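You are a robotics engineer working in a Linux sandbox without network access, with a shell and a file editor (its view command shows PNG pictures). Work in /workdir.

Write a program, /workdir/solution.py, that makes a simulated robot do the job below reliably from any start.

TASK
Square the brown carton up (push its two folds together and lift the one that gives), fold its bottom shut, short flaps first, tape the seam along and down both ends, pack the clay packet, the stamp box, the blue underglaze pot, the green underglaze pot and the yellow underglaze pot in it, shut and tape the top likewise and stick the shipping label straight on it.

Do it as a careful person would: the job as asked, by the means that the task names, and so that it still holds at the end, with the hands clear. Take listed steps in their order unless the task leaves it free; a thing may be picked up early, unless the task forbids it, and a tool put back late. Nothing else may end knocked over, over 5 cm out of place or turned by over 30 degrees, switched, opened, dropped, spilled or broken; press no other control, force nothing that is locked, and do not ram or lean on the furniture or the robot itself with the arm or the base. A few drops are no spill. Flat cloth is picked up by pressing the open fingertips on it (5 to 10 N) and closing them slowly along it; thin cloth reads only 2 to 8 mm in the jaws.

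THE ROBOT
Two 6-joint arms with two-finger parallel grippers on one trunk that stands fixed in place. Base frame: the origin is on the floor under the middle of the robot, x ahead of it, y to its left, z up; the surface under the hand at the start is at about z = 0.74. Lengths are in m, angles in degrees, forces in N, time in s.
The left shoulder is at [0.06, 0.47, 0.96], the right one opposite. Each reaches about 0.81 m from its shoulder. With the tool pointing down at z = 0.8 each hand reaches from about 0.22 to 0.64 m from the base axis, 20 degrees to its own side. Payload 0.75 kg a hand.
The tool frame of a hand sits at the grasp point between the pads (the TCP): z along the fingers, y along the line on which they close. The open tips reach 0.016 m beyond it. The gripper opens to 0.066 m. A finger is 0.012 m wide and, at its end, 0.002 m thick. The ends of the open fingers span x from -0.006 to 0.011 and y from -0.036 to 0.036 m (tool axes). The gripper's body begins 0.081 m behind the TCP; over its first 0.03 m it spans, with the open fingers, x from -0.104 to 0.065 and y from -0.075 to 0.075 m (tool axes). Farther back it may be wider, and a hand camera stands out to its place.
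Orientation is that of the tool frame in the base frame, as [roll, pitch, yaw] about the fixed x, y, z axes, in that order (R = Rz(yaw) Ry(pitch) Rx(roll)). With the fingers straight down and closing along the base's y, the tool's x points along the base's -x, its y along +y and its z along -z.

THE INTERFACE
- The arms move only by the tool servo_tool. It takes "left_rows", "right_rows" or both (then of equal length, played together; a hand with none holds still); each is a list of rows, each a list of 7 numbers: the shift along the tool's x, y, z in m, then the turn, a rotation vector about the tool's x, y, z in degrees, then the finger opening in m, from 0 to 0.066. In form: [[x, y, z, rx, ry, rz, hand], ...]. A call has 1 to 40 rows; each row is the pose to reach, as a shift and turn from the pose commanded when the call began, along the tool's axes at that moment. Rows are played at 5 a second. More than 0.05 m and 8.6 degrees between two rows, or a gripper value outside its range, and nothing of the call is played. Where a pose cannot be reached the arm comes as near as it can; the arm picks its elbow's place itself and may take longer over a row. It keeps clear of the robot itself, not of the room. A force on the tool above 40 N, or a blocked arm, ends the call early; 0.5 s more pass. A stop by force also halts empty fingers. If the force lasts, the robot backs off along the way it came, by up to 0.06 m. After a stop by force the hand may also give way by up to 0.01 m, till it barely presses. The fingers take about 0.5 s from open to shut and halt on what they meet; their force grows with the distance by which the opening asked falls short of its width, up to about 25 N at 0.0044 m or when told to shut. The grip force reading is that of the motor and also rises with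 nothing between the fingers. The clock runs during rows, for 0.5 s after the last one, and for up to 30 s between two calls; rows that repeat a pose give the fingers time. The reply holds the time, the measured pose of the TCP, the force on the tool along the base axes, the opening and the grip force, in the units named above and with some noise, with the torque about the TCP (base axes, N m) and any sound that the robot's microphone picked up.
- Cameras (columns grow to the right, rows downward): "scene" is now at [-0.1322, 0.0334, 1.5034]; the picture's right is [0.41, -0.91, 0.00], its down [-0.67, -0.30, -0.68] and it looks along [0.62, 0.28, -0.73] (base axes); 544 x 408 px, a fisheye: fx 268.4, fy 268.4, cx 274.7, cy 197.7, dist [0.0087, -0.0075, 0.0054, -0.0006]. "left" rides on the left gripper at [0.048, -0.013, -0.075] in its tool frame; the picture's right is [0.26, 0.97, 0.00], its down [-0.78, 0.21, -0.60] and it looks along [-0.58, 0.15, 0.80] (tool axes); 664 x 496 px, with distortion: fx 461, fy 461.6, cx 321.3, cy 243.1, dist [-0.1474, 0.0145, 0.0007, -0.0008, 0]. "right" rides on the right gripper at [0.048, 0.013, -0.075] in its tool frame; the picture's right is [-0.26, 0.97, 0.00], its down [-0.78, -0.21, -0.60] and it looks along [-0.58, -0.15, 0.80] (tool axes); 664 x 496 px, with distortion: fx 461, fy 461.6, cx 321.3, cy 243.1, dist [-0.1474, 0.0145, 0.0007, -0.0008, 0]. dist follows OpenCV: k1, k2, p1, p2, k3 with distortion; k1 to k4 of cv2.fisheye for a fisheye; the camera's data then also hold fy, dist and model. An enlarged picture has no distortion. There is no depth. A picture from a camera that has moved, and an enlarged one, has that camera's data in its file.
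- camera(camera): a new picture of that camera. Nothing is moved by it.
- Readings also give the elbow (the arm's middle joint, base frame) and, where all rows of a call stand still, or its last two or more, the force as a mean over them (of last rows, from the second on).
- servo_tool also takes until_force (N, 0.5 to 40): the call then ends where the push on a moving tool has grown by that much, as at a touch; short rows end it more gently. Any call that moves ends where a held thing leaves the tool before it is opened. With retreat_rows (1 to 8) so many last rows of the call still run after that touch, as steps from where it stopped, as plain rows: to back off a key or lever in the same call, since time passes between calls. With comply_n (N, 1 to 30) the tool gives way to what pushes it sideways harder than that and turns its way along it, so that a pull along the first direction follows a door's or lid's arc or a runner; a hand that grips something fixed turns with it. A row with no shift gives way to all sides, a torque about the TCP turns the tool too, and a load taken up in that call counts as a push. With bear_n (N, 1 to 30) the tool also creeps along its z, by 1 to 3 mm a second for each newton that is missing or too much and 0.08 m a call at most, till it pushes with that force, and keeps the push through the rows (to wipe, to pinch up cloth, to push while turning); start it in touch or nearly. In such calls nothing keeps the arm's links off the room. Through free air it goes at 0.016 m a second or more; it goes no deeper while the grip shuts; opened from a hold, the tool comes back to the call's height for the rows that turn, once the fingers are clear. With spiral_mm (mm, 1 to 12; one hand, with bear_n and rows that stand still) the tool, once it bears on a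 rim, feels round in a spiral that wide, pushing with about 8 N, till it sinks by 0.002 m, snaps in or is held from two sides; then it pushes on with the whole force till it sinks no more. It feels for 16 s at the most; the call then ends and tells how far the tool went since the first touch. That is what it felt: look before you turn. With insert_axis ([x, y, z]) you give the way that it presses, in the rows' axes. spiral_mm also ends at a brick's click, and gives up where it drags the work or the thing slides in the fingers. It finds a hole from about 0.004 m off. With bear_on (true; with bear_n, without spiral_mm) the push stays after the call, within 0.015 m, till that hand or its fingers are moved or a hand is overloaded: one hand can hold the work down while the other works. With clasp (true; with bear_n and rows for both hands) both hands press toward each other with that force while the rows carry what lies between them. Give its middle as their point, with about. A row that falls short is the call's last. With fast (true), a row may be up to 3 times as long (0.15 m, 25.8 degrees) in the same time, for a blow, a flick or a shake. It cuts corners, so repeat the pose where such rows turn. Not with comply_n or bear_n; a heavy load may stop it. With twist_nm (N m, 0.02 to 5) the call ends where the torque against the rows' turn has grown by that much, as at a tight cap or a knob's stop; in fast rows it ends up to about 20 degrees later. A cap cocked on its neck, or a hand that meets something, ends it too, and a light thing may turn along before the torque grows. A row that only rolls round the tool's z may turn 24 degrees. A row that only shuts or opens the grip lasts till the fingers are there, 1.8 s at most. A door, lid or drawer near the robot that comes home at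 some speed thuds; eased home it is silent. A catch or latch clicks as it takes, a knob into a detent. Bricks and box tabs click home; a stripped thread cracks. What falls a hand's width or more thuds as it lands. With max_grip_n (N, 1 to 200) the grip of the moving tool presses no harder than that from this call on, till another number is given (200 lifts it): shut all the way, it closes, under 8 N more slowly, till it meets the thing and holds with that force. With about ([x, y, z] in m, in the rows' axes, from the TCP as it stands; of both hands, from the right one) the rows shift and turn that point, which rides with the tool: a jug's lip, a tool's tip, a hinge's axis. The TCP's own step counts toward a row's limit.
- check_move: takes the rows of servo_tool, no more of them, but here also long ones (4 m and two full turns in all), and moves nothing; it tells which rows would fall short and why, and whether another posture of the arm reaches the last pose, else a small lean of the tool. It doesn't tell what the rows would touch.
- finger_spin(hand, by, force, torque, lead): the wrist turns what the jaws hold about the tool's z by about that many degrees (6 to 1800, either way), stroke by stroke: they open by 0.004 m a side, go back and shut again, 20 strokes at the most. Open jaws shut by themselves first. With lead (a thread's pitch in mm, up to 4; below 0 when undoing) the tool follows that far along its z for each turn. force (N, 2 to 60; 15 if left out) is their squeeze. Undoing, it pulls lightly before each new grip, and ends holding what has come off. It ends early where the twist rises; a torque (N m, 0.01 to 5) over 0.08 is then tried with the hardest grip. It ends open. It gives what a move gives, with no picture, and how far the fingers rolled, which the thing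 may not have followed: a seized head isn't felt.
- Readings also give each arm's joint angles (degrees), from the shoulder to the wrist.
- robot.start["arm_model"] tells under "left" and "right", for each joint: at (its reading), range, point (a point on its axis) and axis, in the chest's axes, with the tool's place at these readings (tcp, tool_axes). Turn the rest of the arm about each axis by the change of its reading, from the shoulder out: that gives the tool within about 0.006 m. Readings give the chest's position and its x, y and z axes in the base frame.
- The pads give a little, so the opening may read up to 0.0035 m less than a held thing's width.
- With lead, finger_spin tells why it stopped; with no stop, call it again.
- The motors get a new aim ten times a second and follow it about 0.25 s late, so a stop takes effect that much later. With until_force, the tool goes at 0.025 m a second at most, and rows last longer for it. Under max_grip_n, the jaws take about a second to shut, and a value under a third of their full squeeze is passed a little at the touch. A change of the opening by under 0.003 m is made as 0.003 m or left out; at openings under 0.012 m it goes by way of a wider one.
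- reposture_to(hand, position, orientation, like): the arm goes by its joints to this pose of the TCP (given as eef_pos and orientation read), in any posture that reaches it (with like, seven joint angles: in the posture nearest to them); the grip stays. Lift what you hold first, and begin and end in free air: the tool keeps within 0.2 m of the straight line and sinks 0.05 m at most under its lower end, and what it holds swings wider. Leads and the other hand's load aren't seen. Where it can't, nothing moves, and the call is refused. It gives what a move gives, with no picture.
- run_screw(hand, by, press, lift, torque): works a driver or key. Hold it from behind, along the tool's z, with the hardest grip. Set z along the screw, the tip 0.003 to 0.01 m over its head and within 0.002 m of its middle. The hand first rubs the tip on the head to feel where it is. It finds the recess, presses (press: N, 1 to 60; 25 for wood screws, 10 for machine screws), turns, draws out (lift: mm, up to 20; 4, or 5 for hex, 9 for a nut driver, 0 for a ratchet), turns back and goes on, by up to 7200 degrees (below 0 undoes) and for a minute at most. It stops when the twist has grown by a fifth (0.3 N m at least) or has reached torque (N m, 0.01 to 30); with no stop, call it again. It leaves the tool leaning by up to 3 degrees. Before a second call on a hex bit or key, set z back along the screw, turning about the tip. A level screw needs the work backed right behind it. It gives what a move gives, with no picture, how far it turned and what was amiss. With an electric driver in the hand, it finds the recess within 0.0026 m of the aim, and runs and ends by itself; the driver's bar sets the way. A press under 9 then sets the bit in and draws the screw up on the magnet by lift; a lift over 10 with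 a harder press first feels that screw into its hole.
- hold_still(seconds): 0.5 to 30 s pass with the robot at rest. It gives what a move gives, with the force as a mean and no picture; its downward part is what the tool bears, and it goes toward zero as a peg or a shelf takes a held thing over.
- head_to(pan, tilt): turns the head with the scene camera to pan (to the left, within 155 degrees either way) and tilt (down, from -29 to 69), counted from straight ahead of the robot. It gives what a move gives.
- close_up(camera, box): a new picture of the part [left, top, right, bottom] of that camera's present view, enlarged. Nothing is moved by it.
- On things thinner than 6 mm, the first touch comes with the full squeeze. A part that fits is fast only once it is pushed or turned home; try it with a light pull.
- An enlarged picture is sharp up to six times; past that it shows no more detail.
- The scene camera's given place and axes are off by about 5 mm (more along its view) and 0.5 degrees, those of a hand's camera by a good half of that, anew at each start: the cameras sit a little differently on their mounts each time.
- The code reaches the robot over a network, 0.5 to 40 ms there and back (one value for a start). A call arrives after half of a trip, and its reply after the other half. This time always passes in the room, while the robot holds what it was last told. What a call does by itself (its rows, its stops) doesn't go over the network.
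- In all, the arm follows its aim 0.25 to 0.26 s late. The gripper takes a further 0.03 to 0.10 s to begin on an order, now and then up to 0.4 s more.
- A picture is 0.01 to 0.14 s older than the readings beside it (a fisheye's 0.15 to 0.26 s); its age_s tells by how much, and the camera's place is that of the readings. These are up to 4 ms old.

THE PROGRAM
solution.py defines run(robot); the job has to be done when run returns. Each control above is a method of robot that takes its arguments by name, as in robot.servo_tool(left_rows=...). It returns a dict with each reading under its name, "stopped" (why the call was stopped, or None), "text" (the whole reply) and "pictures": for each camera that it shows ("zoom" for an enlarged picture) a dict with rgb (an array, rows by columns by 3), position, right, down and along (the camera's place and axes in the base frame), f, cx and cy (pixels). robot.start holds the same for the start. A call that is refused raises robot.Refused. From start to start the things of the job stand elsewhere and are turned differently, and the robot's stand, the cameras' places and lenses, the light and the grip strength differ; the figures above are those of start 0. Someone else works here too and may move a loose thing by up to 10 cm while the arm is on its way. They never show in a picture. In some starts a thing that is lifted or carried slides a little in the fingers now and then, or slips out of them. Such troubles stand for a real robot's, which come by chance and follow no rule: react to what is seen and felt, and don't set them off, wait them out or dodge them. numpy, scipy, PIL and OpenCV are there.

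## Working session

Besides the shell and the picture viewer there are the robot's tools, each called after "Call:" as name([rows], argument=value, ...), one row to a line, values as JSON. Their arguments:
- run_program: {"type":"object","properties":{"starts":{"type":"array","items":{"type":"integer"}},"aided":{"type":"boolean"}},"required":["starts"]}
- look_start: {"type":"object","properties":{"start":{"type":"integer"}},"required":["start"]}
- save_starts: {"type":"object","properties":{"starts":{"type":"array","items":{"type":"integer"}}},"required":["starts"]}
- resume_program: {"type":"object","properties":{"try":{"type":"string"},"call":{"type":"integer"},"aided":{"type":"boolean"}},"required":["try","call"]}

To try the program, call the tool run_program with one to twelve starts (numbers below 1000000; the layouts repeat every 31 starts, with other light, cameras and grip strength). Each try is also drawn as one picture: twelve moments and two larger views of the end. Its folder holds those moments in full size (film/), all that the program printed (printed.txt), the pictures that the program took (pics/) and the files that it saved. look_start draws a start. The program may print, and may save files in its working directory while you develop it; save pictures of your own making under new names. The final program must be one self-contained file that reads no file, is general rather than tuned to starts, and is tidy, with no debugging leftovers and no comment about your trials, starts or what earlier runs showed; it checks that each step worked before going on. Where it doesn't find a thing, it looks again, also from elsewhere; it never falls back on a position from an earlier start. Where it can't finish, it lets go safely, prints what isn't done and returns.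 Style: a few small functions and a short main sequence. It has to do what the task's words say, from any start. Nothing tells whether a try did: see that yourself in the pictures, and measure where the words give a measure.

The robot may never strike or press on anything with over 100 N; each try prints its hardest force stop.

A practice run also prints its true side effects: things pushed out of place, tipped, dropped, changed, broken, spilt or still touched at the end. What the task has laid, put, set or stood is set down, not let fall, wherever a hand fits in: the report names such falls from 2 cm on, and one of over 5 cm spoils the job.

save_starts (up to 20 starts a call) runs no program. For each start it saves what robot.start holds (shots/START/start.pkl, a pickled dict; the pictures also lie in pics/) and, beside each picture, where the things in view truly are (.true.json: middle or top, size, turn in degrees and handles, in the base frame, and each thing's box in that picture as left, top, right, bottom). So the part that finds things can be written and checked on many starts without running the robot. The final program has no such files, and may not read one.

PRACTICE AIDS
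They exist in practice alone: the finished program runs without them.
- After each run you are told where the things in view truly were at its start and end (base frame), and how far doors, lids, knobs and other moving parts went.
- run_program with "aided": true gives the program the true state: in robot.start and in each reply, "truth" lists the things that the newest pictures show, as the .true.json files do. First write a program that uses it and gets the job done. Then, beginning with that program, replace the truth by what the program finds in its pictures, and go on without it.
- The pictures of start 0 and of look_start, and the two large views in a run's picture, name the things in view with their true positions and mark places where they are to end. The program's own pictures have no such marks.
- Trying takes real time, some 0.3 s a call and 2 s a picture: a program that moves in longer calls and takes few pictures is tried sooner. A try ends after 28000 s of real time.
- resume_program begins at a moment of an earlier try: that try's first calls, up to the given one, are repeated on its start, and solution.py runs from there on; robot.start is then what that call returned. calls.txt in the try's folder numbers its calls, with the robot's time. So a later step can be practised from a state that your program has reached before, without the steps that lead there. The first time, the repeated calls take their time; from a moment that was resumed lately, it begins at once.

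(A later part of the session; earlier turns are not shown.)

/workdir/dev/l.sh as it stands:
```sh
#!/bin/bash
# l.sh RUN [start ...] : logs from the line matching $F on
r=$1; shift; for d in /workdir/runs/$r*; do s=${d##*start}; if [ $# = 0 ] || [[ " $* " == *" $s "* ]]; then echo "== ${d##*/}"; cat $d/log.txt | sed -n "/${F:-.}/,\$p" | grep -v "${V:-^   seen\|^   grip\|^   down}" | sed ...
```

Call:
run_program(starts=[7,5,2,20,22], aided=true)

```text
start 7: the program crashed; ended at 455 s after 218 calls; force stops 0; side effects: carton is still touched; carton right is still touched; carton left is still touched; picture: runs/100_start7/film.png
truly, at the start (base frame, m): brown carton middle [0.389, -0.075, 0.742], turned -76.0 degrees; clay packet middle [0.453, 0.282, 0.759], turned 64.0 degrees; brown carton inside top [0.341, -0.086, 0.818], turned -76.0 degrees; stamp box middle [0.468, 0.152, 0.756], turned 127.0 degrees; blue underglaze pot middle [0.366, 0.25, 0.763], turned 90.0 degrees; green underglaze pot middle [0.338, 0.158, 0.763], turned 139.0 degrees; yellow underglaze pot middle [0.325, 0.318, 0.763], turned -26.0 degrees; shipping label middle [0.59, 0.271, 0.815], turned -68.0 degrees; brown carton left bottom flap middle [0.294, -0.061, 0.748], turned to 0.0 degrees (shut 90.0, open 0.0); brown carton left wall middle [0.381, -0.04, 0.748], turned to 2.0 degrees (shut 90.0, open 0.0); brown carton front bottom flap middle [0.298, -0.097, 0.742], turned to 0.0 degrees (shut 90.0, open 0.0); brown carton left top flap middle [0.468, -0.019, 0.748], turned to 0.0 degrees (shut 90.0, open 0.0); brown carton back wall middle [0.424, -0.22, 0.751], turned to 178.0 degrees (shut 90.0, open 0.0); brown carton back bottom flap middle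 [0.333, -0.242, 0.751], turned to 0.0 degrees (shut 90.0, open 0.0); brown carton front top flap middle [0.48, -0.053, 0.742], turned to 0.0 degrees (shut 90.0, open 0.0); brown carton back top flap middle [0.515, -0.198, 0.751], turned to 0.0 degrees (shut 90.0, open 0.0)
truly, at the end (base frame, m): brown carton middle [0.381, -0.089, 0.925], turned -76.0 degrees; clay packet middle [0.272, 0.451, 0.759], turned 88.0 degrees; brown carton inside top [0.323, -0.057, 0.988], turned -76.0 degrees; stamp box middle [0.374, 0.451, 0.756], turned 88.0 degrees; blue underglaze pot middle [0.332, 0.538, 0.763], turned 90.0 degrees; green underglaze pot middle [0.394, 0.539, 0.763], turned 139.0 degrees; yellow underglaze pot middle [0.273, 0.54, 0.763], turned -27.0 degrees; shipping label middle [0.59, 0.271, 0.815], turned -68.0 degrees; brown carton right wall middle [0.395, -0.135, 1.054], turned to 87.9 degrees (shut 90.0, open 0.0); brown carton left wall middle [0.349, 0.041, 0.924], turned to 87.9 degrees (shut 90.0, open 0.0); brown carton right bottom flap middle [0.34, -0.116, 1.034], turned to 95.6 degrees (shut 90.0, open 0.0); brown carton left bottom flap middle [0.311, -0.001, 0.946], turned to 95.8 degrees (shut 90.0, open 0.0); brown carton right top flap middle [0.482, -0.114, 1.052], turned to -0.0 degrees (shut 90.0, open 0.0); brown carton back wall middle [0.363, -0.005, 1.053], turned to 92.1 degrees (shut 90.0, open 0.0); brown carton left top flap middle [0.437, 0.062, 0.922], turned to -0.0 degrees (shut 90.0, open 0.0); brown carton back bottom flap middle [0.314, -0.04, 1.023], turned to 90.5 degrees (shut 90.0, open 0.0)
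truly, parts that move: brown carton left bottom flap turns from 90 (shut) to 0 (open) degrees: 0 at the start, -2.2 to 155.4 on the way, 95.8 at the end; brown carton left wall turns from 90 (shut) to 0 (open) degrees: 2 at the start, 2 to 135 on the way, 87.9 at the end; brown carton front bottom flap turns from 90 (shut) to 0 (open) degrees: 0 at the start, -31.9 to 90.7 on the way, 90.5 at the end; brown carton left top flap turns from 90 (shut) to 0 (open) degrees: 0 at the start, 0 to 0 on the way, -0 at the end; brown carton back wall turns from 90 (shut) to 0 (open) degrees: 178 at the start, 45 to 178 on the way, 92.1 at the end; brown carton back bottom flap turns from 90 (shut) to 0 (open) degrees: 0 at the start, -30.1 to 90.6 on the way, 90.5 at the end; brown carton front top flap turns from 90 (shut) to 0 (open) degrees: 0 at the start, -3.4 to 1.2 on the way, -3.4 at the end; brown carton back top flap turns from 90 (shut) to 0 (open) degrees: 0 at the start, -0.1 to 1.9 on the way, -0.1 at the end
Traceback (most recent call last):
  File "solution.py", line 1699, in run
    try: main(b)
         ~~~~^^^
  File "solution.py", line 1756, in main
    b.mem['step']=n; log('##',n,b.n); f(b,B)
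                                      ~^^^^^
  File "solution.py", line 1055, in turn_over
    bot.move(together([clasp(bot, *pose, 15) for pose in ((centre + Z * 0.04, direction, 12), (air, 100, 12), (air, 100, -78), (air, 100, -168), (end + Z * 0.03, 100, -168))]))
    ~~~~~~~~^^^^^^^^^^^^^^^^^^^^^^^^^^^^^^^^^^^^^^^^^^^^^^^^^^^^^^^^^^^^^^^^^^^^^^^^^^^^^^^^^^^^^^^^^^^^^^^^^^^^^^^^^^^^^^^^^^^^^^^^^^^^^^^^^^^^^^^^^^^^^^^^^^^^^^^^^^^^^^^^^^^^
  File "solution.py", line 235, in move
    stopped = self.play(part, options)
  File "solution.py", line 1668, in play
    ok = super().play(steps, options)
  File "solution.py", line 255, in play
    reply = self.call('servo_tool', **rows, **options)
  File "solution.py", line 1653, in call
    r = s.last = super().call(name, **kw)
                 ~~~~~~~~~~~~^^^^^^^^^^^^
  File "solution.py", line 215, in call
    reply = getattr(self.api, name)(**arguments)
Refused: the rows must be a list of 1 to 40 entries

start 5: the program ran to its end; ended at 1006 s after 473 calls; force stops 0; side effects: parcel label is still touched; picture: runs/100_start5/film.png
truly, at the start (base frame, m): clay packet middle [0.54, 0.319, 0.759], turned -61.0 degrees; brown carton inside top [0.339, -0.114, 0.818], turned -81.0 degrees; stamp box middle [0.465, 0.139, 0.756], turned -99.0 degrees; blue underglaze pot middle [0.369, 0.176, 0.763], turned -87.0 degrees; green underglaze pot middle [0.318, 0.311, 0.763], turned 55.0 degrees; yellow underglaze pot middle [0.404, 0.058, 0.763], turned -6.0 degrees; shipping label middle [0.574, 0.175, 0.815], turned -92.0 degrees; brown carton left bottom flap middle [0.294, -0.086, 0.748], turned to 0.0 degrees (shut 90.0, open 0.0); brown carton front bottom flap middle [0.295, -0.121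, 0.742], turned to 0.0 degrees (shut 90.0, open 0.0); brown carton left wall middle [0.382, -0.071, 0.748], turned to 2.0 degrees (shut 90.0, open 0.0); brown carton back bottom flap middle [0.32, -0.269, 0.751], turned to 0.0 degrees (shut 90.0, open 0.0); brown carton back wall middle [0.412, -0.254, 0.751], turned to 178.0 degrees (shut 90.0, open 0.0); brown carton left top flap middle [0.471, -0.057, 0.748], turned to 0.0 degrees (shut 90.0, open 0.0); brown carton front top flap middle [0.481, -0.091, 0.742], turned to 0.0 degrees (shut 90.0, open 0.0); brown carton back top flap middle [0.505, -0.239, 0.751], turned to 0.0 degrees (shut 90.0, open 0.0); label feeder middle [0.6, 0.174, 0.777], turned -92.0 degrees
truly, at the end (base frame, m): brown carton middle [0.438, -0.033, 0.797], turned -40.0 degrees; shipping label middle [0.417, -0.049, 0.917], turned -128.0 degrees; brown carton front top flap middle [0.414, -0.063, 0.853], turned to 90.4 degrees (shut 90.0, open 0.0); brown carton left top flap middle [0.336, -0.046, 0.847], turned to 93.1 degrees (shut 90.0, open 0.0); brown carton back top flap middle [0.369, -0.126, 0.853], turned to 90.4 degrees (shut 90.0, open 0.0); brown carton right top flap middle [0.447, -0.143, 0.845], turned to 96.1 degrees (shut 90.0, open 0.0); brown carton left wall middle [0.306, -0.022, 0.797], turned to 87.5 degrees (shut 90.0, open 0.0); brown carton back wall middle [0.344, -0.155, 0.797], turned to 92.5 degrees (shut 90.0, open 0.0); brown carton left bottom flap middle [0.336, -0.046, 0.745], turned to 89.7 degrees (shut 90.0, open 0.0); brown carton right wall middle [0.477, -0.166, 0.797], turned to 87.5 degrees (shut 90.0, open 0.0); brown carton back bottom flap middle [0.369, -0.126, 0.742], turned to 90.0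 degrees (shut 90.0, open 0.0); label feeder middle [0.595, 0.175, 0.777], turned -93.0 degrees; leaflet middle [0.714, -0.136, 0.873], turned -95.0 degrees; red tape gun middle [0.45, -0.473, 0.769], turned 7.0 degrees
truly, parts that move: brown carton left bottom flap turns from 90 (shut) to 0 (open) degrees: 0 at the start, 0 to 157.8 on the way, 89.7 at the end; brown carton front bottom flap turns from 90 (shut) to 0 (open) degrees: 0 at the start, -29.4 to 90.6 on the way, 90 at the end; brown carton left wall turns from 90 (shut) to 0 (open) degrees: 2 at the start, 2 to 135 on the way, 87.5 at the end; brown carton back bottom flap turns from 90 (shut) to 0 (open) degrees: 0 at the start, -36 to 90.5 on the way, 90 at the end; brown carton back wall turns from 90 (shut) to 0 (open) degrees: 178 at the start, 45 to 178 on the way, 92.5 at the end; brown carton left top flap turns from 90 (shut) to 0 (open) degrees: 0 at the start, -89.8 to 146.5 on the way, 93.1 at the end; brown carton front top flap turns from 90 (shut) to 0 (open) degrees: 0 at the start, -123.5 to 90.5 on the way, 90.4 at the end; brown carton back top flap turns from 90 (shut) to 0 (open) degrees: 0 at the start, -29.9 to 90.8 on the way, 90.4 at the end

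start 2: the program ran to its end; ended at 578 s after 277 calls; force stops 0; side effects: none; picture: runs/100_start2/film.png
truly, at the start (base frame, m): brown carton middle [0.48, -0.156, 0.742], turned -82.0 degrees; clay packet middle [0.501, 0.221, 0.759], turned 177.0 degrees; brown carton inside top [0.431, -0.163, 0.818], turned -82.0 degrees; stamp box middle [0.509, 0.056, 0.756], turned -89.0 degrees; blue underglaze pot middle [0.349, 0.126, 0.763], turned -142.0 degrees; green underglaze pot middle [0.418, 0.014, 0.763], turned -58.0 degrees; yellow underglaze pot middle [0.426, 0.182, 0.763], turned 85.0 degrees; shipping label middle [0.616, 0.2, 0.815], turned -93.0 degrees; brown carton left bottom flap middle [0.387, -0.134, 0.748], turned to 0.0 degrees (shut 90.0, open 0.0); brown carton front bottom flap middle [0.388, -0.169, 0.742], turned to 0.0 degrees (shut 90.0, open 0.0); brown carton back bottom flap middle [0.408, -0.317, 0.751], turned to 0.0 degrees (shut 90.0, open 0.0); brown carton left wall middle [0.476, -0.121, 0.748], turned to 2.0 degrees (shut 90.0, open 0.0); brown carton back wall middle [0.501, -0.304, 0.751], turned to 178.0 degrees (shut 90.0, open 0.0); brown carton left top flap middle [0.565, -0.109, 0.748], turned to 0.0 degrees (shut 90.0, open 0.0); brown carton front top flap middle [0.573, -0.143, 0.742], turned to 0.0 degrees (shut 90.0, open 0.0); brown carton back top flap middle [0.594, -0.292, 0.751], turned to 0.0 degrees (shut 90.0, open 0.0)
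truly, at the end (base frame, m): brown carton middle [0.31, -0.034, 0.871], turned -75.0 degrees; clay packet middle [0.435, 0.539, 0.759], turned -91.0 degrees; brown carton inside top [0.384, -0.014, 0.921], turned -75.0 degrees; stamp box middle [0.424, 0.454, 0.756], turned -93.0 degrees; blue underglaze pot middle [0.279, 0.541, 0.763], turned -142.0 degrees; green underglaze pot middle [0.281, 0.453, 0.763], turned -57.0 degrees; yellow underglaze pot middle [0.339, 0.54, 0.763], turned 85.0 degrees; shipping label middle [0.616, 0.2, 0.815], turned -93.0 degrees; brown carton right wall middle [0.414, -0.125, 0.871], turned to 87.4 degrees (shut 90.0, open 0.0); brown carton right bottom flap middle [0.406, -0.088, 0.918], turned to 97.4 degrees (shut 90.0, open 0.0); brown carton right top flap middle [0.414, -0.125, 0.782], turned to 0.0 degrees (shut 90.0, open 0.0); brown carton back bottom flap middle [0.423, -0.01, 0.927], turned to 90.4 degrees (shut 90.0, open 0.0); brown carton front bottom flap middle [0.346, -0.024, 0.927], turned to 90.3 degrees (shut 90.0, open 0.0); brown carton left wall middle [0.355, 0.091, 0.871], turned to 87.4 degrees (shut 90.0, open 0.0); brown carton front top flap middle [0.31, -0.034, 0.778], turned to 0.4 degrees (shut 90.0, open 0.0); brown carton left bottom flap middle [0.364, 0.054, 0.92], turned to 94.4 degrees (shut 90.0, open 0.0)
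truly, parts that move: brown carton left bottom flap turns from 90 (shut) to 0 (open) degrees: 0 at the start, -0.7 to 156.5 on the way, 94.4 at the end; brown carton front bottom flap turns from 90 (shut) to 0 (open) degrees: 0 at the start, -29.3 to 90.6 on the way, 90.3 at the end; brown carton back bottom flap turns from 90 (shut) to 0 (open) degrees: 0 at the start, -34.6 to 90.5 on the way, 90.4 at the end; brown carton left wall turns from 90 (shut) to 0 (open) degrees: 2 at the start, 2 to 135 on the way, 87.4 at the end; brown carton back wall turns from 90 (shut) to 0 (open) degrees: 178 at the start, 45 to 178 on the way, 92.6 at the end; brown carton left top flap turns from 90 (shut) to 0 (open) degrees: 0 at the start, 0 to 0 on the way, 0 at the end; brown carton front top flap turns from 90 (shut) to 0 (open) degrees: 0 at the start, -1.1 to 4.1 on the way, 0.4 at the end; brown carton back top flap turns from 90 (shut) to 0 (open) degrees: 0 at the start, -0.3 to 1.6 on the way, -0.3 at the end

start 20: the program ran to its end; ended at 1034 s after 527 calls; force stops 1, the hardest at 40 N; side effects: parcel label is still touched; picture: runs/100_start20/film.png
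truly, at the start (base frame, m): clay packet middle [0.383, 0.138, 0.759], turned -95.0 degrees; brown carton inside top [0.254, -0.195, 0.818], turned -85.0 degrees; stamp box middle [0.445, 0.024, 0.756], turned 112.0 degrees; blue underglaze pot middle [0.277, 0.11, 0.763], turned 5.0 degrees; green underglaze pot middle [0.341, 0.037, 0.763], turned -67.0 degrees; yellow underglaze pot middle [0.493, -0.101, 0.763], turned 43.0 degrees; shipping label middle [0.545, 0.101, 0.815], turned -92.0 degrees; brown carton left wall middle [0.3, -0.155, 0.748], turned to 2.0 degrees (shut 90.0, open 0.0); brown carton front top flap middle [0.397, -0.182, 0.742], turned to 0.0 degrees (shut 90.0, open 0.0); brown carton left top flap middle [0.39, -0.147, 0.748], turned to 0.0 degrees (shut 90.0, open 0.0); brown carton back wall middle [0.316, -0.34, 0.751], turned to 178.0 degrees (shut 90.0, open 0.0); brown carton back top flap middle [0.409, -0.331, 0.751], turned to 0.0 degrees (shut 90.0, open 0.0); brown carton left bottom flap middle [0.21, -0.163, 0.748], turned to 0.0 degrees (shut 90.0, open 0.0); brown carton back bottom flap middle [0.223, -0.348, 0.751], turned to 0.0 degrees (shut 90.0, open 0.0); label feeder middle [0.571, 0.1, 0.777], turned -92.0 degrees; leaflet middle [0.713, -0.191, 0.873], turned -91.0 degrees
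truly, at the end (base frame, m): brown carton middle [0.447, -0.06, 0.797], turned -43.0 degrees; stamp box middle [0.457, -0.153, 0.763], turned 143.0 degrees; blue underglaze pot middle [0.377, -0.153, 0.766], turned -121.0 degrees; yellow underglaze pot middle [0.43, -0.085, 0.766], turned 93.0 degrees; shipping label middle [0.413, -0.09, 0.934], turned -132.0 degrees; brown carton front top flap middle [0.43, -0.079, 0.881], turned to 42.7 degrees (shut 90.0, open 0.0); brown carton left top flap middle [0.344, -0.068, 0.85], turned to 88.5 degrees (shut 90.0, open 0.0); brown carton left wall middle [0.315, -0.043, 0.797], turned to 87.7 degrees (shut 90.0, open 0.0); brown carton right top flap middle [0.451, -0.17, 0.846], turned to 94.7 degrees (shut 90.0, open 0.0); brown carton back top flap middle [0.323, -0.204, 0.864], turned to -73.8 degrees (shut 90.0, open 0.0); brown carton back wall middle [0.348, -0.177, 0.797], turned to 92.3 degrees (shut 90.0, open 0.0); brown carton left bottom flap middle [0.344, -0.068, 0.745], turned to 89.7 degrees (shut 90.0, open 0.0); brown carton front bottom flap middle [0.422, -0.088, 0.742], turned to 90.0 degrees (shut 90.0, open 0.0); brown carton right wall middle [0.48, -0.195, 0.797], turned to 87.7 degrees (shut 90.0, open 0.0); brown carton back bottom flap middle [0.374, -0.149, 0.742], turned to 90.0 degrees (shut 90.0, open 0.0); brown carton right bottom flap middle [0.451, -0.17, 0.745], turned to 89.7 degrees (shut 90.0, open 0.0)
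truly, parts that move: brown carton left wall turns from 90 (shut) to 0 (open) degrees: 2 at the start, 2 to 135 on the way, 87.7 at the end; brown carton front top flap turns from 90 (shut) to 0 (open) degrees: 0 at the start, -118.9 to 90.7 on the way, 42.7 at the end; brown carton left top flap turns from 90 (shut) to 0 (open) degrees: 0 at the start, -85.5 to 146.6 on the way, 88.5 at the end; brown carton back wall turns from 90 (shut) to 0 (open) degrees: 178 at the start, 45 to 178 on the way, 92.3 at the end; brown carton back top flap turns from 90 (shut) to 0 (open) degrees: 0 at the start, -126.7 to 3.4 on the way, -73.8 at the end; brown carton left bottom flap turns from 90 (shut) to 0 (open) degrees: 0 at the start, -0.5 to 157.1 on the way, 89.7 at the end; brown carton back bottom flap turns from 90 (shut) to 0 (open) degrees: 0 at the start, -36.2 to 90.5 on the way, 90 at the end; brown carton front bottom flap turns from 90 (shut) to 0 (open) degrees: 0 at the start, -27.8 to 90.5 on the way, 90 at the end

start 22: the program ran to its end; ended at 951 s after 458 calls; force stops 0; side effects: parcel label is still touched; picture: runs/100_start22/film.png
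truly, at the start (base frame, m): brown carton middle [0.429, -0.042, 0.742], turned -90.0 degrees; clay packet middle [0.393, 0.279, 0.759], turned 7.0 degrees; brown carton inside top [0.38, -0.042, 0.818], turned -90.0 degrees; stamp box middle [0.492, 0.137, 0.756], turned -51.0 degrees; blue underglaze pot middle [0.34, 0.128, 0.763], turned -78.0 degrees; green underglaze pot middle [0.501, 0.263, 0.763], turned 10.0 degrees; yellow underglaze pot middle [0.318, 0.215, 0.763], turned 116.0 degrees; shipping label middle [0.613, 0.182, 0.815], turned -79.0 degrees; brown carton left bottom flap middle [0.339, -0.007, 0.748], turned to 0.0 degrees (shut 90.0, open 0.0); brown carton front bottom flap middle [0.335, -0.042, 0.742], turned to 0.0 degrees (shut 90.0, open 0.0); label feeder middle [0.639, 0.186, 0.777], turned -79.0 degrees; brown carton left wall middle [0.429, -0.007, 0.748], turned to 2.0 degrees (shut 90.0, open 0.0); brown carton back bottom flap middle [0.335, -0.192, 0.751], turned to 0.0 degrees (shut 90.0, open 0.0); brown carton left top flap middle [0.519, -0.007, 0.748], turned to 0.0 degrees (shut 90.0, open 0.0); brown carton back wall middle [0.429, -0.192, 0.751], turned to 178.0 degrees (shut 90.0, open 0.0); middle mould piece middle [0.5, 0.579, 0.779], turned -85.0 degrees
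truly, at the end (base frame, m): brown carton middle [0.442, -0.045, 0.797], turned -43.0 degrees; shipping label middle [0.395, -0.079, 0.917], turned -136.0 degrees; brown carton left top flap middle [0.339, -0.052, 0.848], turned to 91.7 degrees (shut 90.0, open 0.0); brown carton front top flap middle [0.416, -0.073, 0.853], turned to 90.4 degrees (shut 90.0, open 0.0); brown carton back top flap middle [0.367, -0.134, 0.853], turned to 90.3 degrees (shut 90.0, open 0.0); brown carton left wall middle [0.31, -0.027, 0.797], turned to 87.5 degrees (shut 90.0, open 0.0); brown carton right top flap middle [0.444, -0.155, 0.846], turned to 94.5 degrees (shut 90.0, open 0.0); brown carton back wall middle [0.341, -0.162, 0.797], turned to 92.5 degrees (shut 90.0, open 0.0); brown carton left bottom flap middle [0.339, -0.052, 0.745], turned to 89.7 degrees (shut 90.0, open 0.0); brown carton right wall middle [0.473, -0.18, 0.797], turned to 87.5 degrees (shut 90.0, open 0.0); red tape gun middle [0.469, -0.484, 0.769], turned -17.0 degrees; leaflet middle [0.702, -0.161, 0.873], turned -88.0 degrees; label feeder middle [0.639, 0.186, 0.777], turned -79.0 degrees
truly, parts that move: brown carton left bottom flap turns from 90 (shut) to 0 (open) degrees: 0 at the start, -3.3 to 150.6 on the way, 89.7 at the end; brown carton front bottom flap turns from 90 (shut) to 0 (open) degrees: 0 at the start, -33.3 to 90.4 on the way, 90 at the end; brown carton left wall turns from 90 (shut) to 0 (open) degrees: 2 at the start, 2 to 135 on the way, 87.5 at the end; brown carton back bottom flap turns from 90 (shut) to 0 (open) degrees: 0 at the start, -28.8 to 90.4 on the way, 90.1 at the end; brown carton left top flap turns from 90 (shut) to 0 (open) degrees: 0 at the start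, -85.9 to 146.5 on the way, 91.7 at the end; brown carton back wall turns from 90 (shut) to 0 (open) degrees: 178 at the start, 45 to 178 on the way, 92.5 at the end; brown carton front top flap turns from 90 (shut) to 0 (open) degrees: 0 at the start, -133.7 to 90.4 on the way, 90.4 at the end; brown carton right bottom flap turns from 90 (shut) to 0 (open) degrees: -0 at the start, -1.1 to 156.9 on the way, 89.7 at the end
```

```bash
cd /workdir; V='^   seen\|^   grip\|^   down\|pv \|^   score\|^   in \|^   T' F='## short' W=170 dev/l.sh 100 5
```

```text
== 100_start5
## short 132
140 box 388,-94,927 137 skew -2 err -1,1 0,-1 -18,99,-10,96 fb=-12 rb=96
## long 140
7 l:111,-8,-56 r:-112,8,-56 L3,75,25 e-7,-7,7 R7,-70,55 e0,-1,-2 bb=1 bt=1 fb=13 lb=95 lw=87 rb=96
7 l:111,-8,-56 r:-112,8,-56 L2,75,25 e-7,-7,7 R8,-49,42 e-3,-2,-6 bb=1 bt=1 fb=39 lb=95 lw=87 rb=96
6 l:111,-3,-56 r:-112,13,-56 L4,64,61 e-6,-4,4 R10,-27,11 e-1,4,6 bb=13 fb=90 ft=-3 lb=95 lw=87 rb=96
7 l:111,-3,-56 r:-112,13,-56 L3,48,56 e1,1,6 R10,-27,10 e-1,4,6 bb=26 fb=90 ft=-3 lb=95 lw=87 rb=96
8 l:111,-3,-56 r:-112,13,-56 L1,33,36 e5,1,3 R10,-27,10 e-1,4,6 bb=54 fb=90 ft=-3 lb=95 lw=87 rb=96
 l:111,-3,-56 r:-112,13,-56 L3,24,8 e1,0,4 R10,-27,10 e-1,4,6 bb=90 fb=90 ft=-3 lb=95 lw=87 rb=96
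159 box 392,-91,927 140 skew -1 err 0,-1 0,1 51,89,89,83 bb=52 fb=90 ft=-3 lb=95 rb=96
165 box 388,-92,927 139 skew -3 err -1,1 -1,0 95,96,91,93 bb=89 bt=2 fb=91 lb=99 rb=96
## tape 165
   gun 407,-505,769 -4 0,0,0 12
   gun grip R p407,-507,766 e-1,-2,-1 r0,0,0 f1,-1,3 w24 |
   gun score 0.67
177 seen -93,17,54 held -6,-2,-9 0,7,-3
   gun score 0.68
179 seen -108,16,50 held -8,-1,-4 0,9,-3
   ! 183 tape>roll_tape>go heard: rip
   ! 184 tape>roll_tape>go heard: rip
   ! 188 tape>roll_tape>go heard: rip
   gun score 0.64
   ray 0
189 seen -85,-3,12 held -9,0,-5 0,9,-5
   ! 190 tape>roll_tape>go heard: rip
   ! 191 tape>roll_tape>go heard: rip, rip
   gun score 0.6
   ray -1
193 seen -24,-7,12 held -13,-2,-8 -2,9,-2
   ! 194 tape>roll_tape>go heard: rip, rip
   ! 195 tape>roll_tape>go heard: rip
   ! 196 tape>roll_tape>go heard: rip, rip
   ! 203 tape>roll_tape>go heard: snap, rip
   ! 204 tape>roll_tape>go heard: rip
   ! 205 tape>roll_tape>go heard: snap
## flip 223
224 box 391,-96,927 140 skew -3 err 1,1 0,0 88,90,80,89 bb=90 fb=90 rb=96
   clasp L p338,20,868 e-19,-13,6 r-1,-1,-3 f-12,19,6 w41 | R p432,-230,859 e6,-4,-3 r0,0,-2 f13,-16,-6 w41 |
   turned L p372,99,845 e15,7,-1 r0,0,3 f-2,18,2 w41 | R p398,-173,844 e-5,-1,-2 r0,0,1 f-5,-18,3 w41 |
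   set L p373,100,816 e16,8,0 r0,0,3 f-2,20,2 w41 | R p398,-172,814 e-5,0,-2 r0,0,1 f-5,-20,4 w41 |
## flare 231
234 box 389,-41,851 69 skew 2 err 1,0 1,-1 -1,1,1,-2 
245 box 360,63,851 87 skew 3 err 3,2 0,1 1,-50,1,-50 lt=-48 rt=-48
 l:108,6,-54 L52,101,32 e-1,-4,-2 R48,-99,32 e-3,4,-2 bb=90 bt=-30 fb=90 ft=-33 lb=96 lt=-48 lw=87
   L p469,118,895 e-1,-4,-2 r0,0,-1 f-8,3,0 w3 | R p251,114,896 e-3,4,-2 r0,0,1 f2,12,1 w3 |
 l:106,0,-54 L53,144,-21 e-7,-4,-6 R37,-110,-10 e36,-7,4 bb=90 bt=-16 fb=90 ft=-124 lb=92 lt=-48 lw=87
   L p504,116,845 e-7,-4,-6 r0,1,0 f0,-2,7 w48 | R p249,103,856 e36,-7,4 r0,-2,-3 f6,2,15 w49 |
## pack 255
258 box 321,64,851 87 skew 3 err 3,2 0,0 -69,-50,-15,-51 lt=-48 rt=-47
262 box 321,67,851 86 skew 3 err 3,3 0,0 -68,-55,-11,-51 bb=90 bt=-15 fb=90 ft=-72 lb=92 rb=95 rt=-51
277 box 322,68,851 87 skew 2 err 3,2 1,0 -60,-54,-12,-52 bb=90 bt=-15 fb=90 ft=-72 lt=-48 rb=90 rt=-52
292 box 322,72,851 87 skew 2 err 5,3 1,0 -67,-55,-15,-53 bt=-15 fb=90 ft=-72 lt=-52 rb=90 rt=-53
307 box 330,66,851 86 skew 3 err 3,2 1,0 -69,-52,-13,-55 bt=-15 fb=90 ft=-72 lt=-52 rb=90 rt=-51
   ! 319 pack_all>pack>set_down stopped in row 2 (left hand): the force on the tool changed by as much as was asked
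319 L p279,48,811 e0,0,0 r0,0,0 f1,0,2 w39 |
   ! 320 pack_all>pack>set_down stopped in row 4 (left hand): the force on the tool changed by as much as was asked
320 L p279,44,812 e0,0,0 r0,0,0 f0,0,2 w39 |
   ! 321 pack_all>pack>set_down stopped in row 4 (left hand): the force on the tool changed by as much as was asked
321 L p278,42,811 e0,0,0 r0,0,0 f0,0,3 w39 |
324 box 329,66,851 85 skew 3 err 4,2 0,0 -72,-54,-17,-52 bb=90 bt=-16 fb=90 ft=-72 lt=-51 rb=90 rt=-51
## back 339
342 box 326,68,851 86 skew 3 err 4,2 1,0 -69,-51,-15,-54 lt=-51 rt=-48
   ! jump 346 right 2 52,12,125,104,12,-40 53,11,122,58,10,6
351 box 386,-88,851 131 skew 2 err 1,1 -1,0 -65,-18,-14,-14 bt=-15 rt=-16
359 box 392,-87,851 135 skew 2 err 2,1 -1,0 -62,-18,-15,-12 bt=-15 rt=-16
## short2 359
368 box 391,-86,851 136 skew 3 err 0,1 0,0 -63,95,-14,91 bt=-15 rt=96
## long2 368
7 l:110,-7,-53 r:-113,-10,-53 L11,71,18 e-11,-8,0 R3,-70,56 e-1,0,-1 bt=18 fb=90 lb=90 lt=91 lw=87 rt=96
7 l:110,-7,-53 r:-113,-10,-53 L11,71,18 e-11,-8,0 R4,-48,42 e-3,-2,-6 bb=90 bt=46 fb=90 lt=91 lw=87 rt=96
6 l:110,-7,-54 r:-113,-3,-54 L12,60,51 e-10,-6,-6 R4,-30,12 e-1,-1,8 bb=90 bt=90 ft=11 lt=91 lw=87 rb=90 rt=96
7 l:110,-7,-54 r:-113,-3,-54 L11,37,43 e-10,-5,-7 R4,-30,12 e-1,-1,7 bb=90 bt=90 ft=38 lt=91 lw=87 rb=90 rt=96
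8 l:110,-7,-54 r:-113,-3,-54 L10,24,25 e-6,-1,-8 R4,-30,12 e-1,-1,7 bb=90 bt=90 fb=90 ft=68 lt=91 lw=87 rt=96
 l:110,-7,-54 r:-113,-3,-54 L10,20,10 e-5,1,6 R3,-29,11 e0,-1,7 bb=90 bt=90 fb=90 ft=90 lt=92 lw=87 rt=96
387 box 391,-91,851 139 skew 3 err 2,0 -1,1 38,96,88,92 bb=90 bt=90 ft=39 lt=92 rb=90 rt=96
394 box 390,-90,851 140 skew 1 err 1,1 0,-1 91,93,91,94 bb=90 bt=91 fb=90 ft=89 lb=90 lt=94 rt=106
## tape2 394
   gun 409,-498,769 6 0,0,0 3
   gun grip R p407,-500,765 e-1,-2,-2 r0,0,0 f-1,0,3 w22 |
   gun score 0.66
406 seen -87,19,60 held -4,1,-12 -2,12,-3
   gun score 0.65
408 seen -106,4,49 held -7,1,-7 -2,12,-4
   ! 412 tape>roll_tape>go heard: rip, snap, rip
   ! 413 tape>roll_tape>go heard: snap, rip
   ! 417 tape>roll_tape>go heard: rip
   gun score 0.64
   ray -4
418 seen -90,-5,12 held -9,-3,-7 -3,10,-5
   ! 419 tape>roll_tape>go heard: rip
   ! 420 tape>roll_tape>go heard: rip, rip
   gun score 0.6
   ray 2
422 seen -28,-5,12 held -16,-3,-10 -1,9,-1
   ! 423 tape>roll_tape>go heard: rip, rip
   ! 424 tape>roll_tape>go heard: rip
   ! 425 tape>roll_tape>go heard: rip
   ! 432 tape>roll_tape>go heard: snap, rip
   ! 434 tape>roll_tape>go heard: snap
## label 452
453 box 392,-93,851 140 skew 1 err 1,1 0,-1 91,93,85,92 bt=90 rt=96
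   L ('574,175,815', -92.0, 0, [0.814, 0.816], 'tool', '-23,-27,74') tip 495,195,822 e -1,-2,-1 w 300
   L ('574,175,815', -92.0, 0, [0.814, 0.816], 'tool', '-19,-17,36') tip 530,178,817 e 1,2,0 w 300
   L ('575,174,821', -91.0, 1, [0.815, 0.826], 'tool', '-20,-9,34') tip 535,175,828 e 5,-1,11 w 57
   L ('560,177,832', -93.0, 16, [0.815, 0.849], 'tool', '-21,0,39') tip 520,179,851 e 1,2,-4 w 0
   L ('529,180,913', -93.0, 42, [0.877, 0.949], 'tool', '-22,20,37') tip 499,180,950 e -1,3,-5 w 0
   L ('417,-49,917', -128.0, 41, [0.882, 0.952], 'tool', '-36,13,31') tip 379,-39,948 e 1,3,-3 w 0
```

View /workdir/runs/100_start5/film.png

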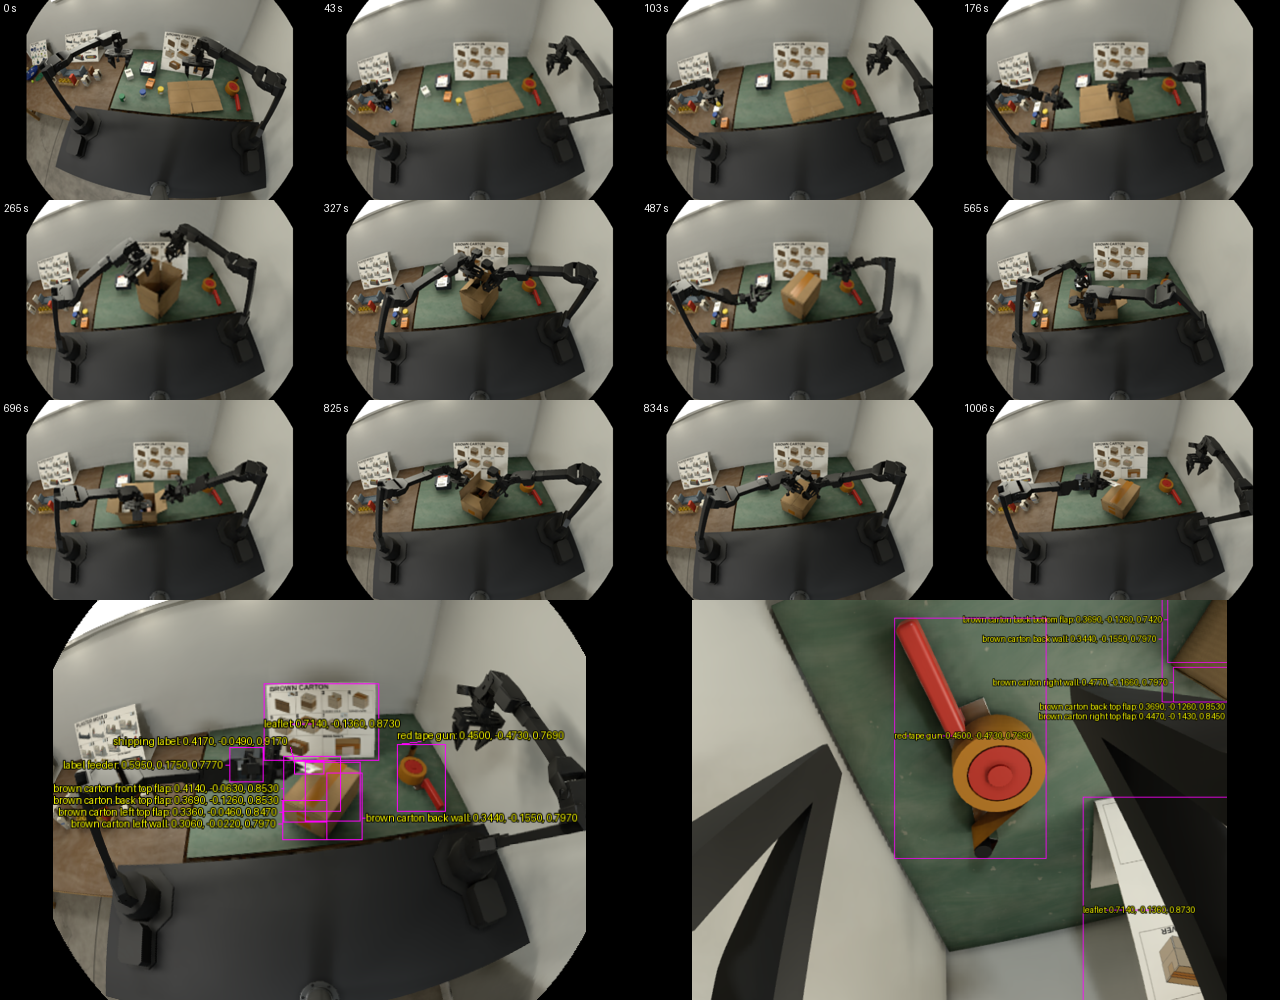

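```bash
cd /workdir; export V='^   seen\|^   grip\|^   down\|pv \|^   score\|^   in \|^   T\|heard: rip$\|heard: rip, rip$\|gun score\|  ray\|^[0-9]* l:.* e.* e' ; F='## short ' W=150 dev/l.sh 100 2 | tail -22;  F='## flare' W=150 dev/l.sh 100 20 22
```

```text
189 seen -106,21,48 held -11,7,-7 0,2,1
   ! 198 tape>roll_tape>go heard: snap, rip
199 seen -87,1,12 held -11,8,-7 0,4,0
203 seen -9,-3,12 held 0,13,-7 2,4,0
   ! 215 tape>roll_tape>go heard: snap
## flip 232
233 box 376,-82,927 137 skew -3 err 1,2 0,-1 99,92,90,88 fb=90 rb=97
   clasp L p356,57,870 e9,7,7 r-1,0,1 f-12,35,9 w40 | R p421,-231,862 e17,-18,0 r0,-1,-4 f9,-27,1 w40 |
   ! 237 turn_over stopped in row 1 (right hand): the arm was blocked (hand on something outside)
237 L p357,57,870 e0,0,0 r0,0,0 f-2,2,1 w40 | R p422,-232,862 e0,0,0 r0,0,0 f0,-1,1 w40 |
   turned L p357,57,870 e0,0,0 r0,0,0 f-2,2,1 w40 | R p422,-232,862 e0,0,0 r0,0,0 f0,-1,1 w40 |
   ! jump 238 left 24 36,42,123,135,73,166 36,43,123,-46,-73,-8
   set L p363,81,838 e6,-11,23 r3,-28,-2 f0,11,7 w39 | R p412,-179,835 e9,-7,19 r-1,17,-2 f-1,-18,15 w41 |
## flare 239
242 box 388,-37,851 105 skew -3 err 49,15 0,-6 -2,-2,1,-2 bb=90 fb=90 lb=94 rb=97
253 box 388,-37,851 105 skew -3 err 48,15 0,-6 -3,-51,1,-2 bb=90 fb=90 lb=94 rb=97
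   L p260,216,908 e-218,175,11 r-21,-52,24 f-2,0,-5 w40 | R p382,-258,1037 e113,-244,139 r36,47,-36 f-5,-1,-1 w40 |
   L p264,218,911 e-255,169,59 r-39,-25,16 f1,-1,-3 w20 | R p377,-254,1045 e147,-231,192 r30,18,-45 f-3,0,-1 w20 |
## pack 263
266 box 389,-37,851 105 skew -3 err 49,15 0,-6 -86,-2,1,-1 bb=90 fb=90 lb=94 rb=97
270 box 384,-15,851 105 skew -2 err -1,2 0,-5 -86,-2,1,0 bb=90 fb=90 rb=97
FAILURE the stamp box is not to be seen [('main', 1756), ('pack_all', 1573), ('pack', 1557), ('see_good', 803), ('find', 321)]
== 100_start20
## flare 238
241 box 388,-36,851 62 skew 3 err 2,1 1,0 -1,2,3,-1 
252 box 358,60,851 89 skew 3 err 4,2 0,1 0,-50,3,-52 lt=-49 rt=-47
   L p464,116,894 e-3,-4,-3 r0,0,-1 f-11,5,0 w3 | R p256,105,899 e5,1,1 r0,0,-1 f1,7,2 w3 |
   L p502,113,850 e-6,-7,-1 r0,1,0 f3,-1,14 w48 | R p222,100,846 e12,-3,-6 r0,0,-1 f0,-2,5 w48 |
## pack 262
265 box 362,60,851 90 skew 2 err 3,3 1,-1 -65,-51,-74,-51 lt=-49 rt=-47
269 box 365,61,851 89 skew 2 err 5,3 0,-1 -65,-52,-32,-54 bb=90 bt=-74 fb=90 ft=-70 rb=94 rt=-50
295 box 366,61,851 89 skew 3 err 5,2 0,0 -64,-52,-32,-52 bb=90 bt=-74 ft=-70 lt=-49 rb=90 rt=-50
310 box 362,64,851 89 skew 2 err 4,2 0,0 -66,-53,-31,-52 bt=-74 ft=-69 lt=-49 rb=90 rt=-50
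325 box 371,61,851 88 skew 3 err 5,3 0,0 -67,-54,-31,-51 bt=-74 ft=-70 lt=-49 rb=90 rt=-50
340 box 371,61,851 88 skew 3 err 5,3 0,0 -53,-54,-33,-51 bb=90 bt=-74 ft=-70 lt=-49 rb=90 rt=-50
## back 355
358 box 365,63,851 89 skew 2 err 4,2 1,-1 -66,-50,-74,-52 lt=-49 rt=-47
367 box 391,-90,851 135 skew 1 err 4,2 0,-1 -61,-18,-77,-13 bt=-74 rt=-15
## short2 367
376 box 398,-105,851 137 skew 1 err 3,2 1,-1 -58,95,-76,89 bt=-74 rt=95
## long2 376
   ! jump 379 right 2 47,0,147,-26,-1,26 47,1,145,-98,-1,97
   ! jump 379 right 3 47,1,145,-98,-1,97 47,2,143,-158,-1,158
   ! jump 379 right 4 47,2,143,-158,-1,158 47,1,141,7,4,-7
6 L11,119,11 e30,38,-46 R3,-118,-101 e-60,-65,-105 bb=90 bt=-91 fb=90 ft=-18 lb=90 lt=88 rb=90 rt=95
8 L11,112,11 e25,33,-46 R3,-118,-101 e-60,-65,-105 bb=90 bt=-91 fb=90 ft=-12 lb=90 lt=88 rb=90 rt=95
10 L11,106,12 e21,28,-45 R3,-118,-101 e-60,-65,-105 bb=90 bt=-91 fb=90 ft=-7 lb=90 lt=88 rb=90 rt=95
   ! 415 shut_long_flaps>fold_long_flaps>bear stopped in row 1 (left hand): the force on the tool passed its limit at 40 N 
415 L p442,-36,874 e0,0,0 r0,0,0 f2,-4,3 w0 |
421 box 406,-108,851 138 skew 1 err 3,2 0,-1 7,96,102,87 bb=90 bt=-95 fb=90 ft=7 lb=90 lt=88 rb=90
424 box 405,-108,851 138 skew 1 err 3,2 0,-1 7,95,99,88 bb=90 bt=-74 ft=7 lb=90 lt=88 rb=90 rt=94
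443 box 398,-114,851 137 skew 1 err 3,2 0,-2 42,96,97,86 bb=90 bt=-74 fb=90 ft=42 lt=103 rt=96
450 box 398,-114,851 137 skew 1 err 3,2 0,-2 91,93,95,90 bb=90 bt=-74 fb=90 ft=90 lb=90 lt=96 rt=95
## tape2 450
   gun 428,-607,769 27 0,0,0 0
   gun grip R p428,-607,766 e0,0,-1 r0,0,0 f0,1,4 w22 |
461 seen -91,35,61 held -4,0,-5 -3,14,-2
463 seen -108,4,50 held -4,3,-4 -1,15,-2
473 seen -87,-10,12 held -5,1,-5 -3,14,-3
   ! 475 tape>roll_tape>go heard: snap
477 seen -11,-1,12 held -7,-4,-3 -4,13,-4
## label 506
507 box 401,-117,851 137 skew 1 err 3,2 0,-2 91,93,97,88 bt=-74 rt=95
   L ('547,111,815', -106.0, 1, [0.813, 0.818], 'tool', '-19,-25,74') tip 478,152,824 e -1,0,1 w 296
   L ('547,111,815', -106.0, 1, [0.813, 0.818], 'tool', '-19,-19,34') tip 505,123,815 e -1,0,-2 w 296
   L ('549,111,824', -105.0, 2, [0.815, 0.833], 'tool', '-19,-24,32') tip 507,123,818 e 1,-1,1 w 2
   L ('536,115,840', -104.0, 26, [0.815, 0.865], 'tool', '-20,-9,36') tip 497,126,850 e 0,0,-5 w 2
   L ('509,121,931', -104.0, 39, [0.897, 0.966], 'tool', '-17,4,35') tip 478,133,951 e 0,1,-4 w 2
   L ('413,-90,934', -132.0, 27, [0.908, 0.96], 'tool', '-17,-4,35') tip 388,-64,947 e -2,2,-4 w 2
== 100_start22
## flare 221
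224 box 372,-46,851 76 skew 3 err 1,2 0,0 0,-1,2,-1 
235 box 359,64,851 88 skew 4 err 0,2 -1,2 0,-52,3,-50 lt=-49 rt=-48
   L p462,116,901 e-6,-9,5 r0,0,-1 f-12,3,4 w3 | R p262,106,901 e10,-1,3 r1,0,-1 f4,7,1 w3 |
   L p503,118,846 e-7,-6,-5 r0,1,0 f1,-2,7 w48 | R p230,102,849 e19,-5,-3 r0,0,-2 f1,1,7 w48 |
## pack 245
248 box 362,59,851 90 skew 2 err 3,2 0,0 -77,-51,-66,-52 lt=-49 rt=-48
252 box 362,59,851 90 skew 2 err 3,1 0,0 -76,-54,-66,-52 bb=90 bt=-64 fb=90 ft=-78 rb=91 rt=-51
267 box 363,59,851 90 skew 2 err 2,1 1,-1 -74,-52,-66,-53 bb=90 bt=-64 ft=-78 lt=-49 rb=90 rt=-50
282 box 363,60,851 90 skew 2 err 3,1 1,0 -78,-54,-66,-51 bt=-64 ft=-78 lt=-49 rb=90 rt=-50
297 box 364,60,851 90 skew 2 err 3,1 1,0 -76,-53,-66,-51 bt=-64 ft=-78 lt=-49 rb=90 rt=-50
312 box 365,60,851 90 skew 2 err 3,1 1,0 -58,-53,-66,-51 bb=90 bt=-64 ft=-78 lt=-49 rb=90 rt=-50
## back 327
330 box 364,60,851 90 skew 2 err 3,1 1,0 -76,-51,-66,-51 lt=-49 rt=-48
339 box 392,-92,851 133 skew 1 err 1,2 0,-1 -73,-20,-66,-14 bt=-64 rt=-16
347 box 395,-90,851 134 skew 1 err 1,2 0,-1 -73,-16,-65,-13 bt=-64 rt=-12
## short2 347
356 box 393,-89,851 134 skew 2 err 0,1 0,-1 -71,94,-65,89 bt=-64 rt=94
## long2 356
   ! jump 358 right 6 54,-7,149,-42,7,48 54,-3,150,-93,4,100
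375 box 389,-100,851 136 skew 1 err 0,1 -1,-1 30,95,87,91 bb=90 bt=90 fb=90 ft=31 lb=90 lt=91 rt=94
382 box 390,-99,851 136 skew 1 err 0,1 -1,-1 90,93,91,94 bb=90 bt=90 fb=90 ft=88 lb=90 lt=92 rt=96
## tape2 382
   gun 422,-487,769 -16 0,0,0 -1
   gun grip R p424,-488,765 e1,-1,-2 r0,0,0 f2,0,3 w22 |
393 seen -104,-3,64 held 7,-1,-11 -1,5,0
395 seen -106,7,51 held 7,3,-8 -1,6,0
   ! 399 tape>roll_tape>go heard: rip, snap, rip
   ! 400 tape>roll_tape>go heard: snap, rip
405 seen -83,4,12 held 6,3,-8 0,8,-2
409 seen 3,5,12 held 7,12,-20 -4,14,-2
   ! 417 tape>roll_tape>go heard: snap
   ! 421 tape>roll_tape>go heard: snap
## label 437
438 box 392,-102,851 137 skew 1 err 0,2 0,-1 91,93,85,92 bt=90 rt=94
   L ('613,182,815', -79.0, 0, [0.814, 0.816], 'tool', '-21,-27,74') tip 532,186,822 e 0,-1,-1 w 300
   L ('613,182,815', -79.0, 0, [0.814, 0.816], 'tool', '-18,-15,35') tip 571,176,818 e 2,2,0 w 300
   L ('614,181,822', -80.0, 2, [0.815, 0.829], 'tool', '-17,-21,33') tip 572,175,818 e 2,1,1 w 2
   L ('599,182,839', -80.0, 25, [0.815, 0.863], 'tool', '-21,-6,35') tip 560,174,851 e 1,2,-4 w 0
   L ('574,179,930', -79.0, 35, [0.899, 0.962], 'tool', '-23,4,35') tip 539,169,951 e -1,1,-4 w 0
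   L ('395,-79,917', -136.0, 37, [0.883, 0.951], 'tool', '-9,15,43') tip 381,-48,948 e 1,2,-3 w 0
```

```bash
cd /workdir; ls runs/100_start5/pics | grep png | awk '{printf "%s ",$0}' | sed 's/.png//g' | cut -c1-3000; cat dev/m.py
```

```text
000_left 000_right 000_scene 005_scene 006_zoom 007_zoom 008_zoom 009_zoom 013_left 028_left 043_left 058_left 074_left 089_zoom 098_zoom 112_zoom 127_zoom 138_zoom 147_zoom 152_scene 153_zoom 156_zoom 164_zoom 170_zoom 174_zoom 180_scene 182_scene 185_scene 187_scene 189_scene 191_scene 194_zoom 201_zoom 202_zoom 214_zoom 216_zoom 227_zoom 232_zoom 261_right 264_zoom 265_zoom 276_zoom 288_zoom 293_scene 294_zoom 297_scene 298_zoom 302_zoom 306_zoom 307_zoom 310_left 322_zoom 323_zoom 326_left 338_zoom 339_zoom 342_left 354_zoom 355_zoom 358_left 372_zoom 373_zoom 376_left 391_zoom 400_zoom 409_zoom 414_zoom 418_zoom 424_scene 426_scene 429_scene 431_scene 433_scene 435_scene 438_zoom 445_zoom 446_zoom 458_zoom 460_zoom 470_zoom 474_zoom 503_right 506_zoom 507_zoom 508_zoom 511_left 512_zoom 514_left 515_zoom 517_left 518_zoom 520_left 521_zoom 523_left 524_zoom 526_left 527_zoom 
#!/usr/bin/env python3
# montage: m.py RUN [cols] [size] [filter...]  -> tmp/m.png
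import sys,glob,cv2,numpy as np,os
run=sys.argv[1]
cv2.imwrite('/workdir/tmp/m.png',np.zeros((8,8,3),np.uint8))
d=sorted(glob.glob(f'/workdir/runs/{run}*'),key=os.path.getmtime)[-1] if run!='-' else sorted(glob.glob('/workdir/runs/*'),key=os.path.getmtime)[-1]
cols=int(sys.argv[2]) if len(sys.argv)>2 else 3
S=int(sys.argv[3]) if len(sys.argv)>3 else 500
fs=[f for f in sorted(glob.glob(d+'/pics/*.png')) if not os.path.basename(f).startswith('000')]
fl=sys.argv[4:]
def ok(f):
    b=os.path.basename(f); n=int(b.split('_')[0])
    if not fl: return 'scene' not in b
    nums=[x for x in fl if x[0].isdigit()]; cams=[x for x in fl if not x[0].isdigit()]
    a=not nums or any((int(x.split('-')[0])<=n<=int(x.split('-')[-1])) for x in nums)
    return a and (any(c in b for c in cams) if cams else True)
ims=[]
for f in fs:
    if not ok(f): continue
    i=cv2.imread(f); k=S/max(i.shape[:2]); i=cv2.resize(i,None,fx=k,fy=k,interpolation=cv2.INTER_AREA if k<1 else cv2.INTER_CUBIC)
    cv2.putText(i,os.path.basename(f)[:-4],(4,16),0,0.55,(0,255,255),2); ims.append(i)
H=max(i.shape[0] for i in ims)
ims=[np.pad(i,((0,H-i.shape[0]),(0,S-i.shape[1]),(0,0))) for i in ims]
while len(ims)%cols: ims.append(ims[0]*0)
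cv2.imwrite('/workdir/tmp/m.png',np.vstack([np.hstack(ims[r:r+cols]) for r in range(0,len(ims),cols)]))
print(d,len(ims))
```

```bash
cd /workdir; python3 dev/m.py 100_start5 4 420 511-527
```

```text
/workdir/runs/100_start5 12
```

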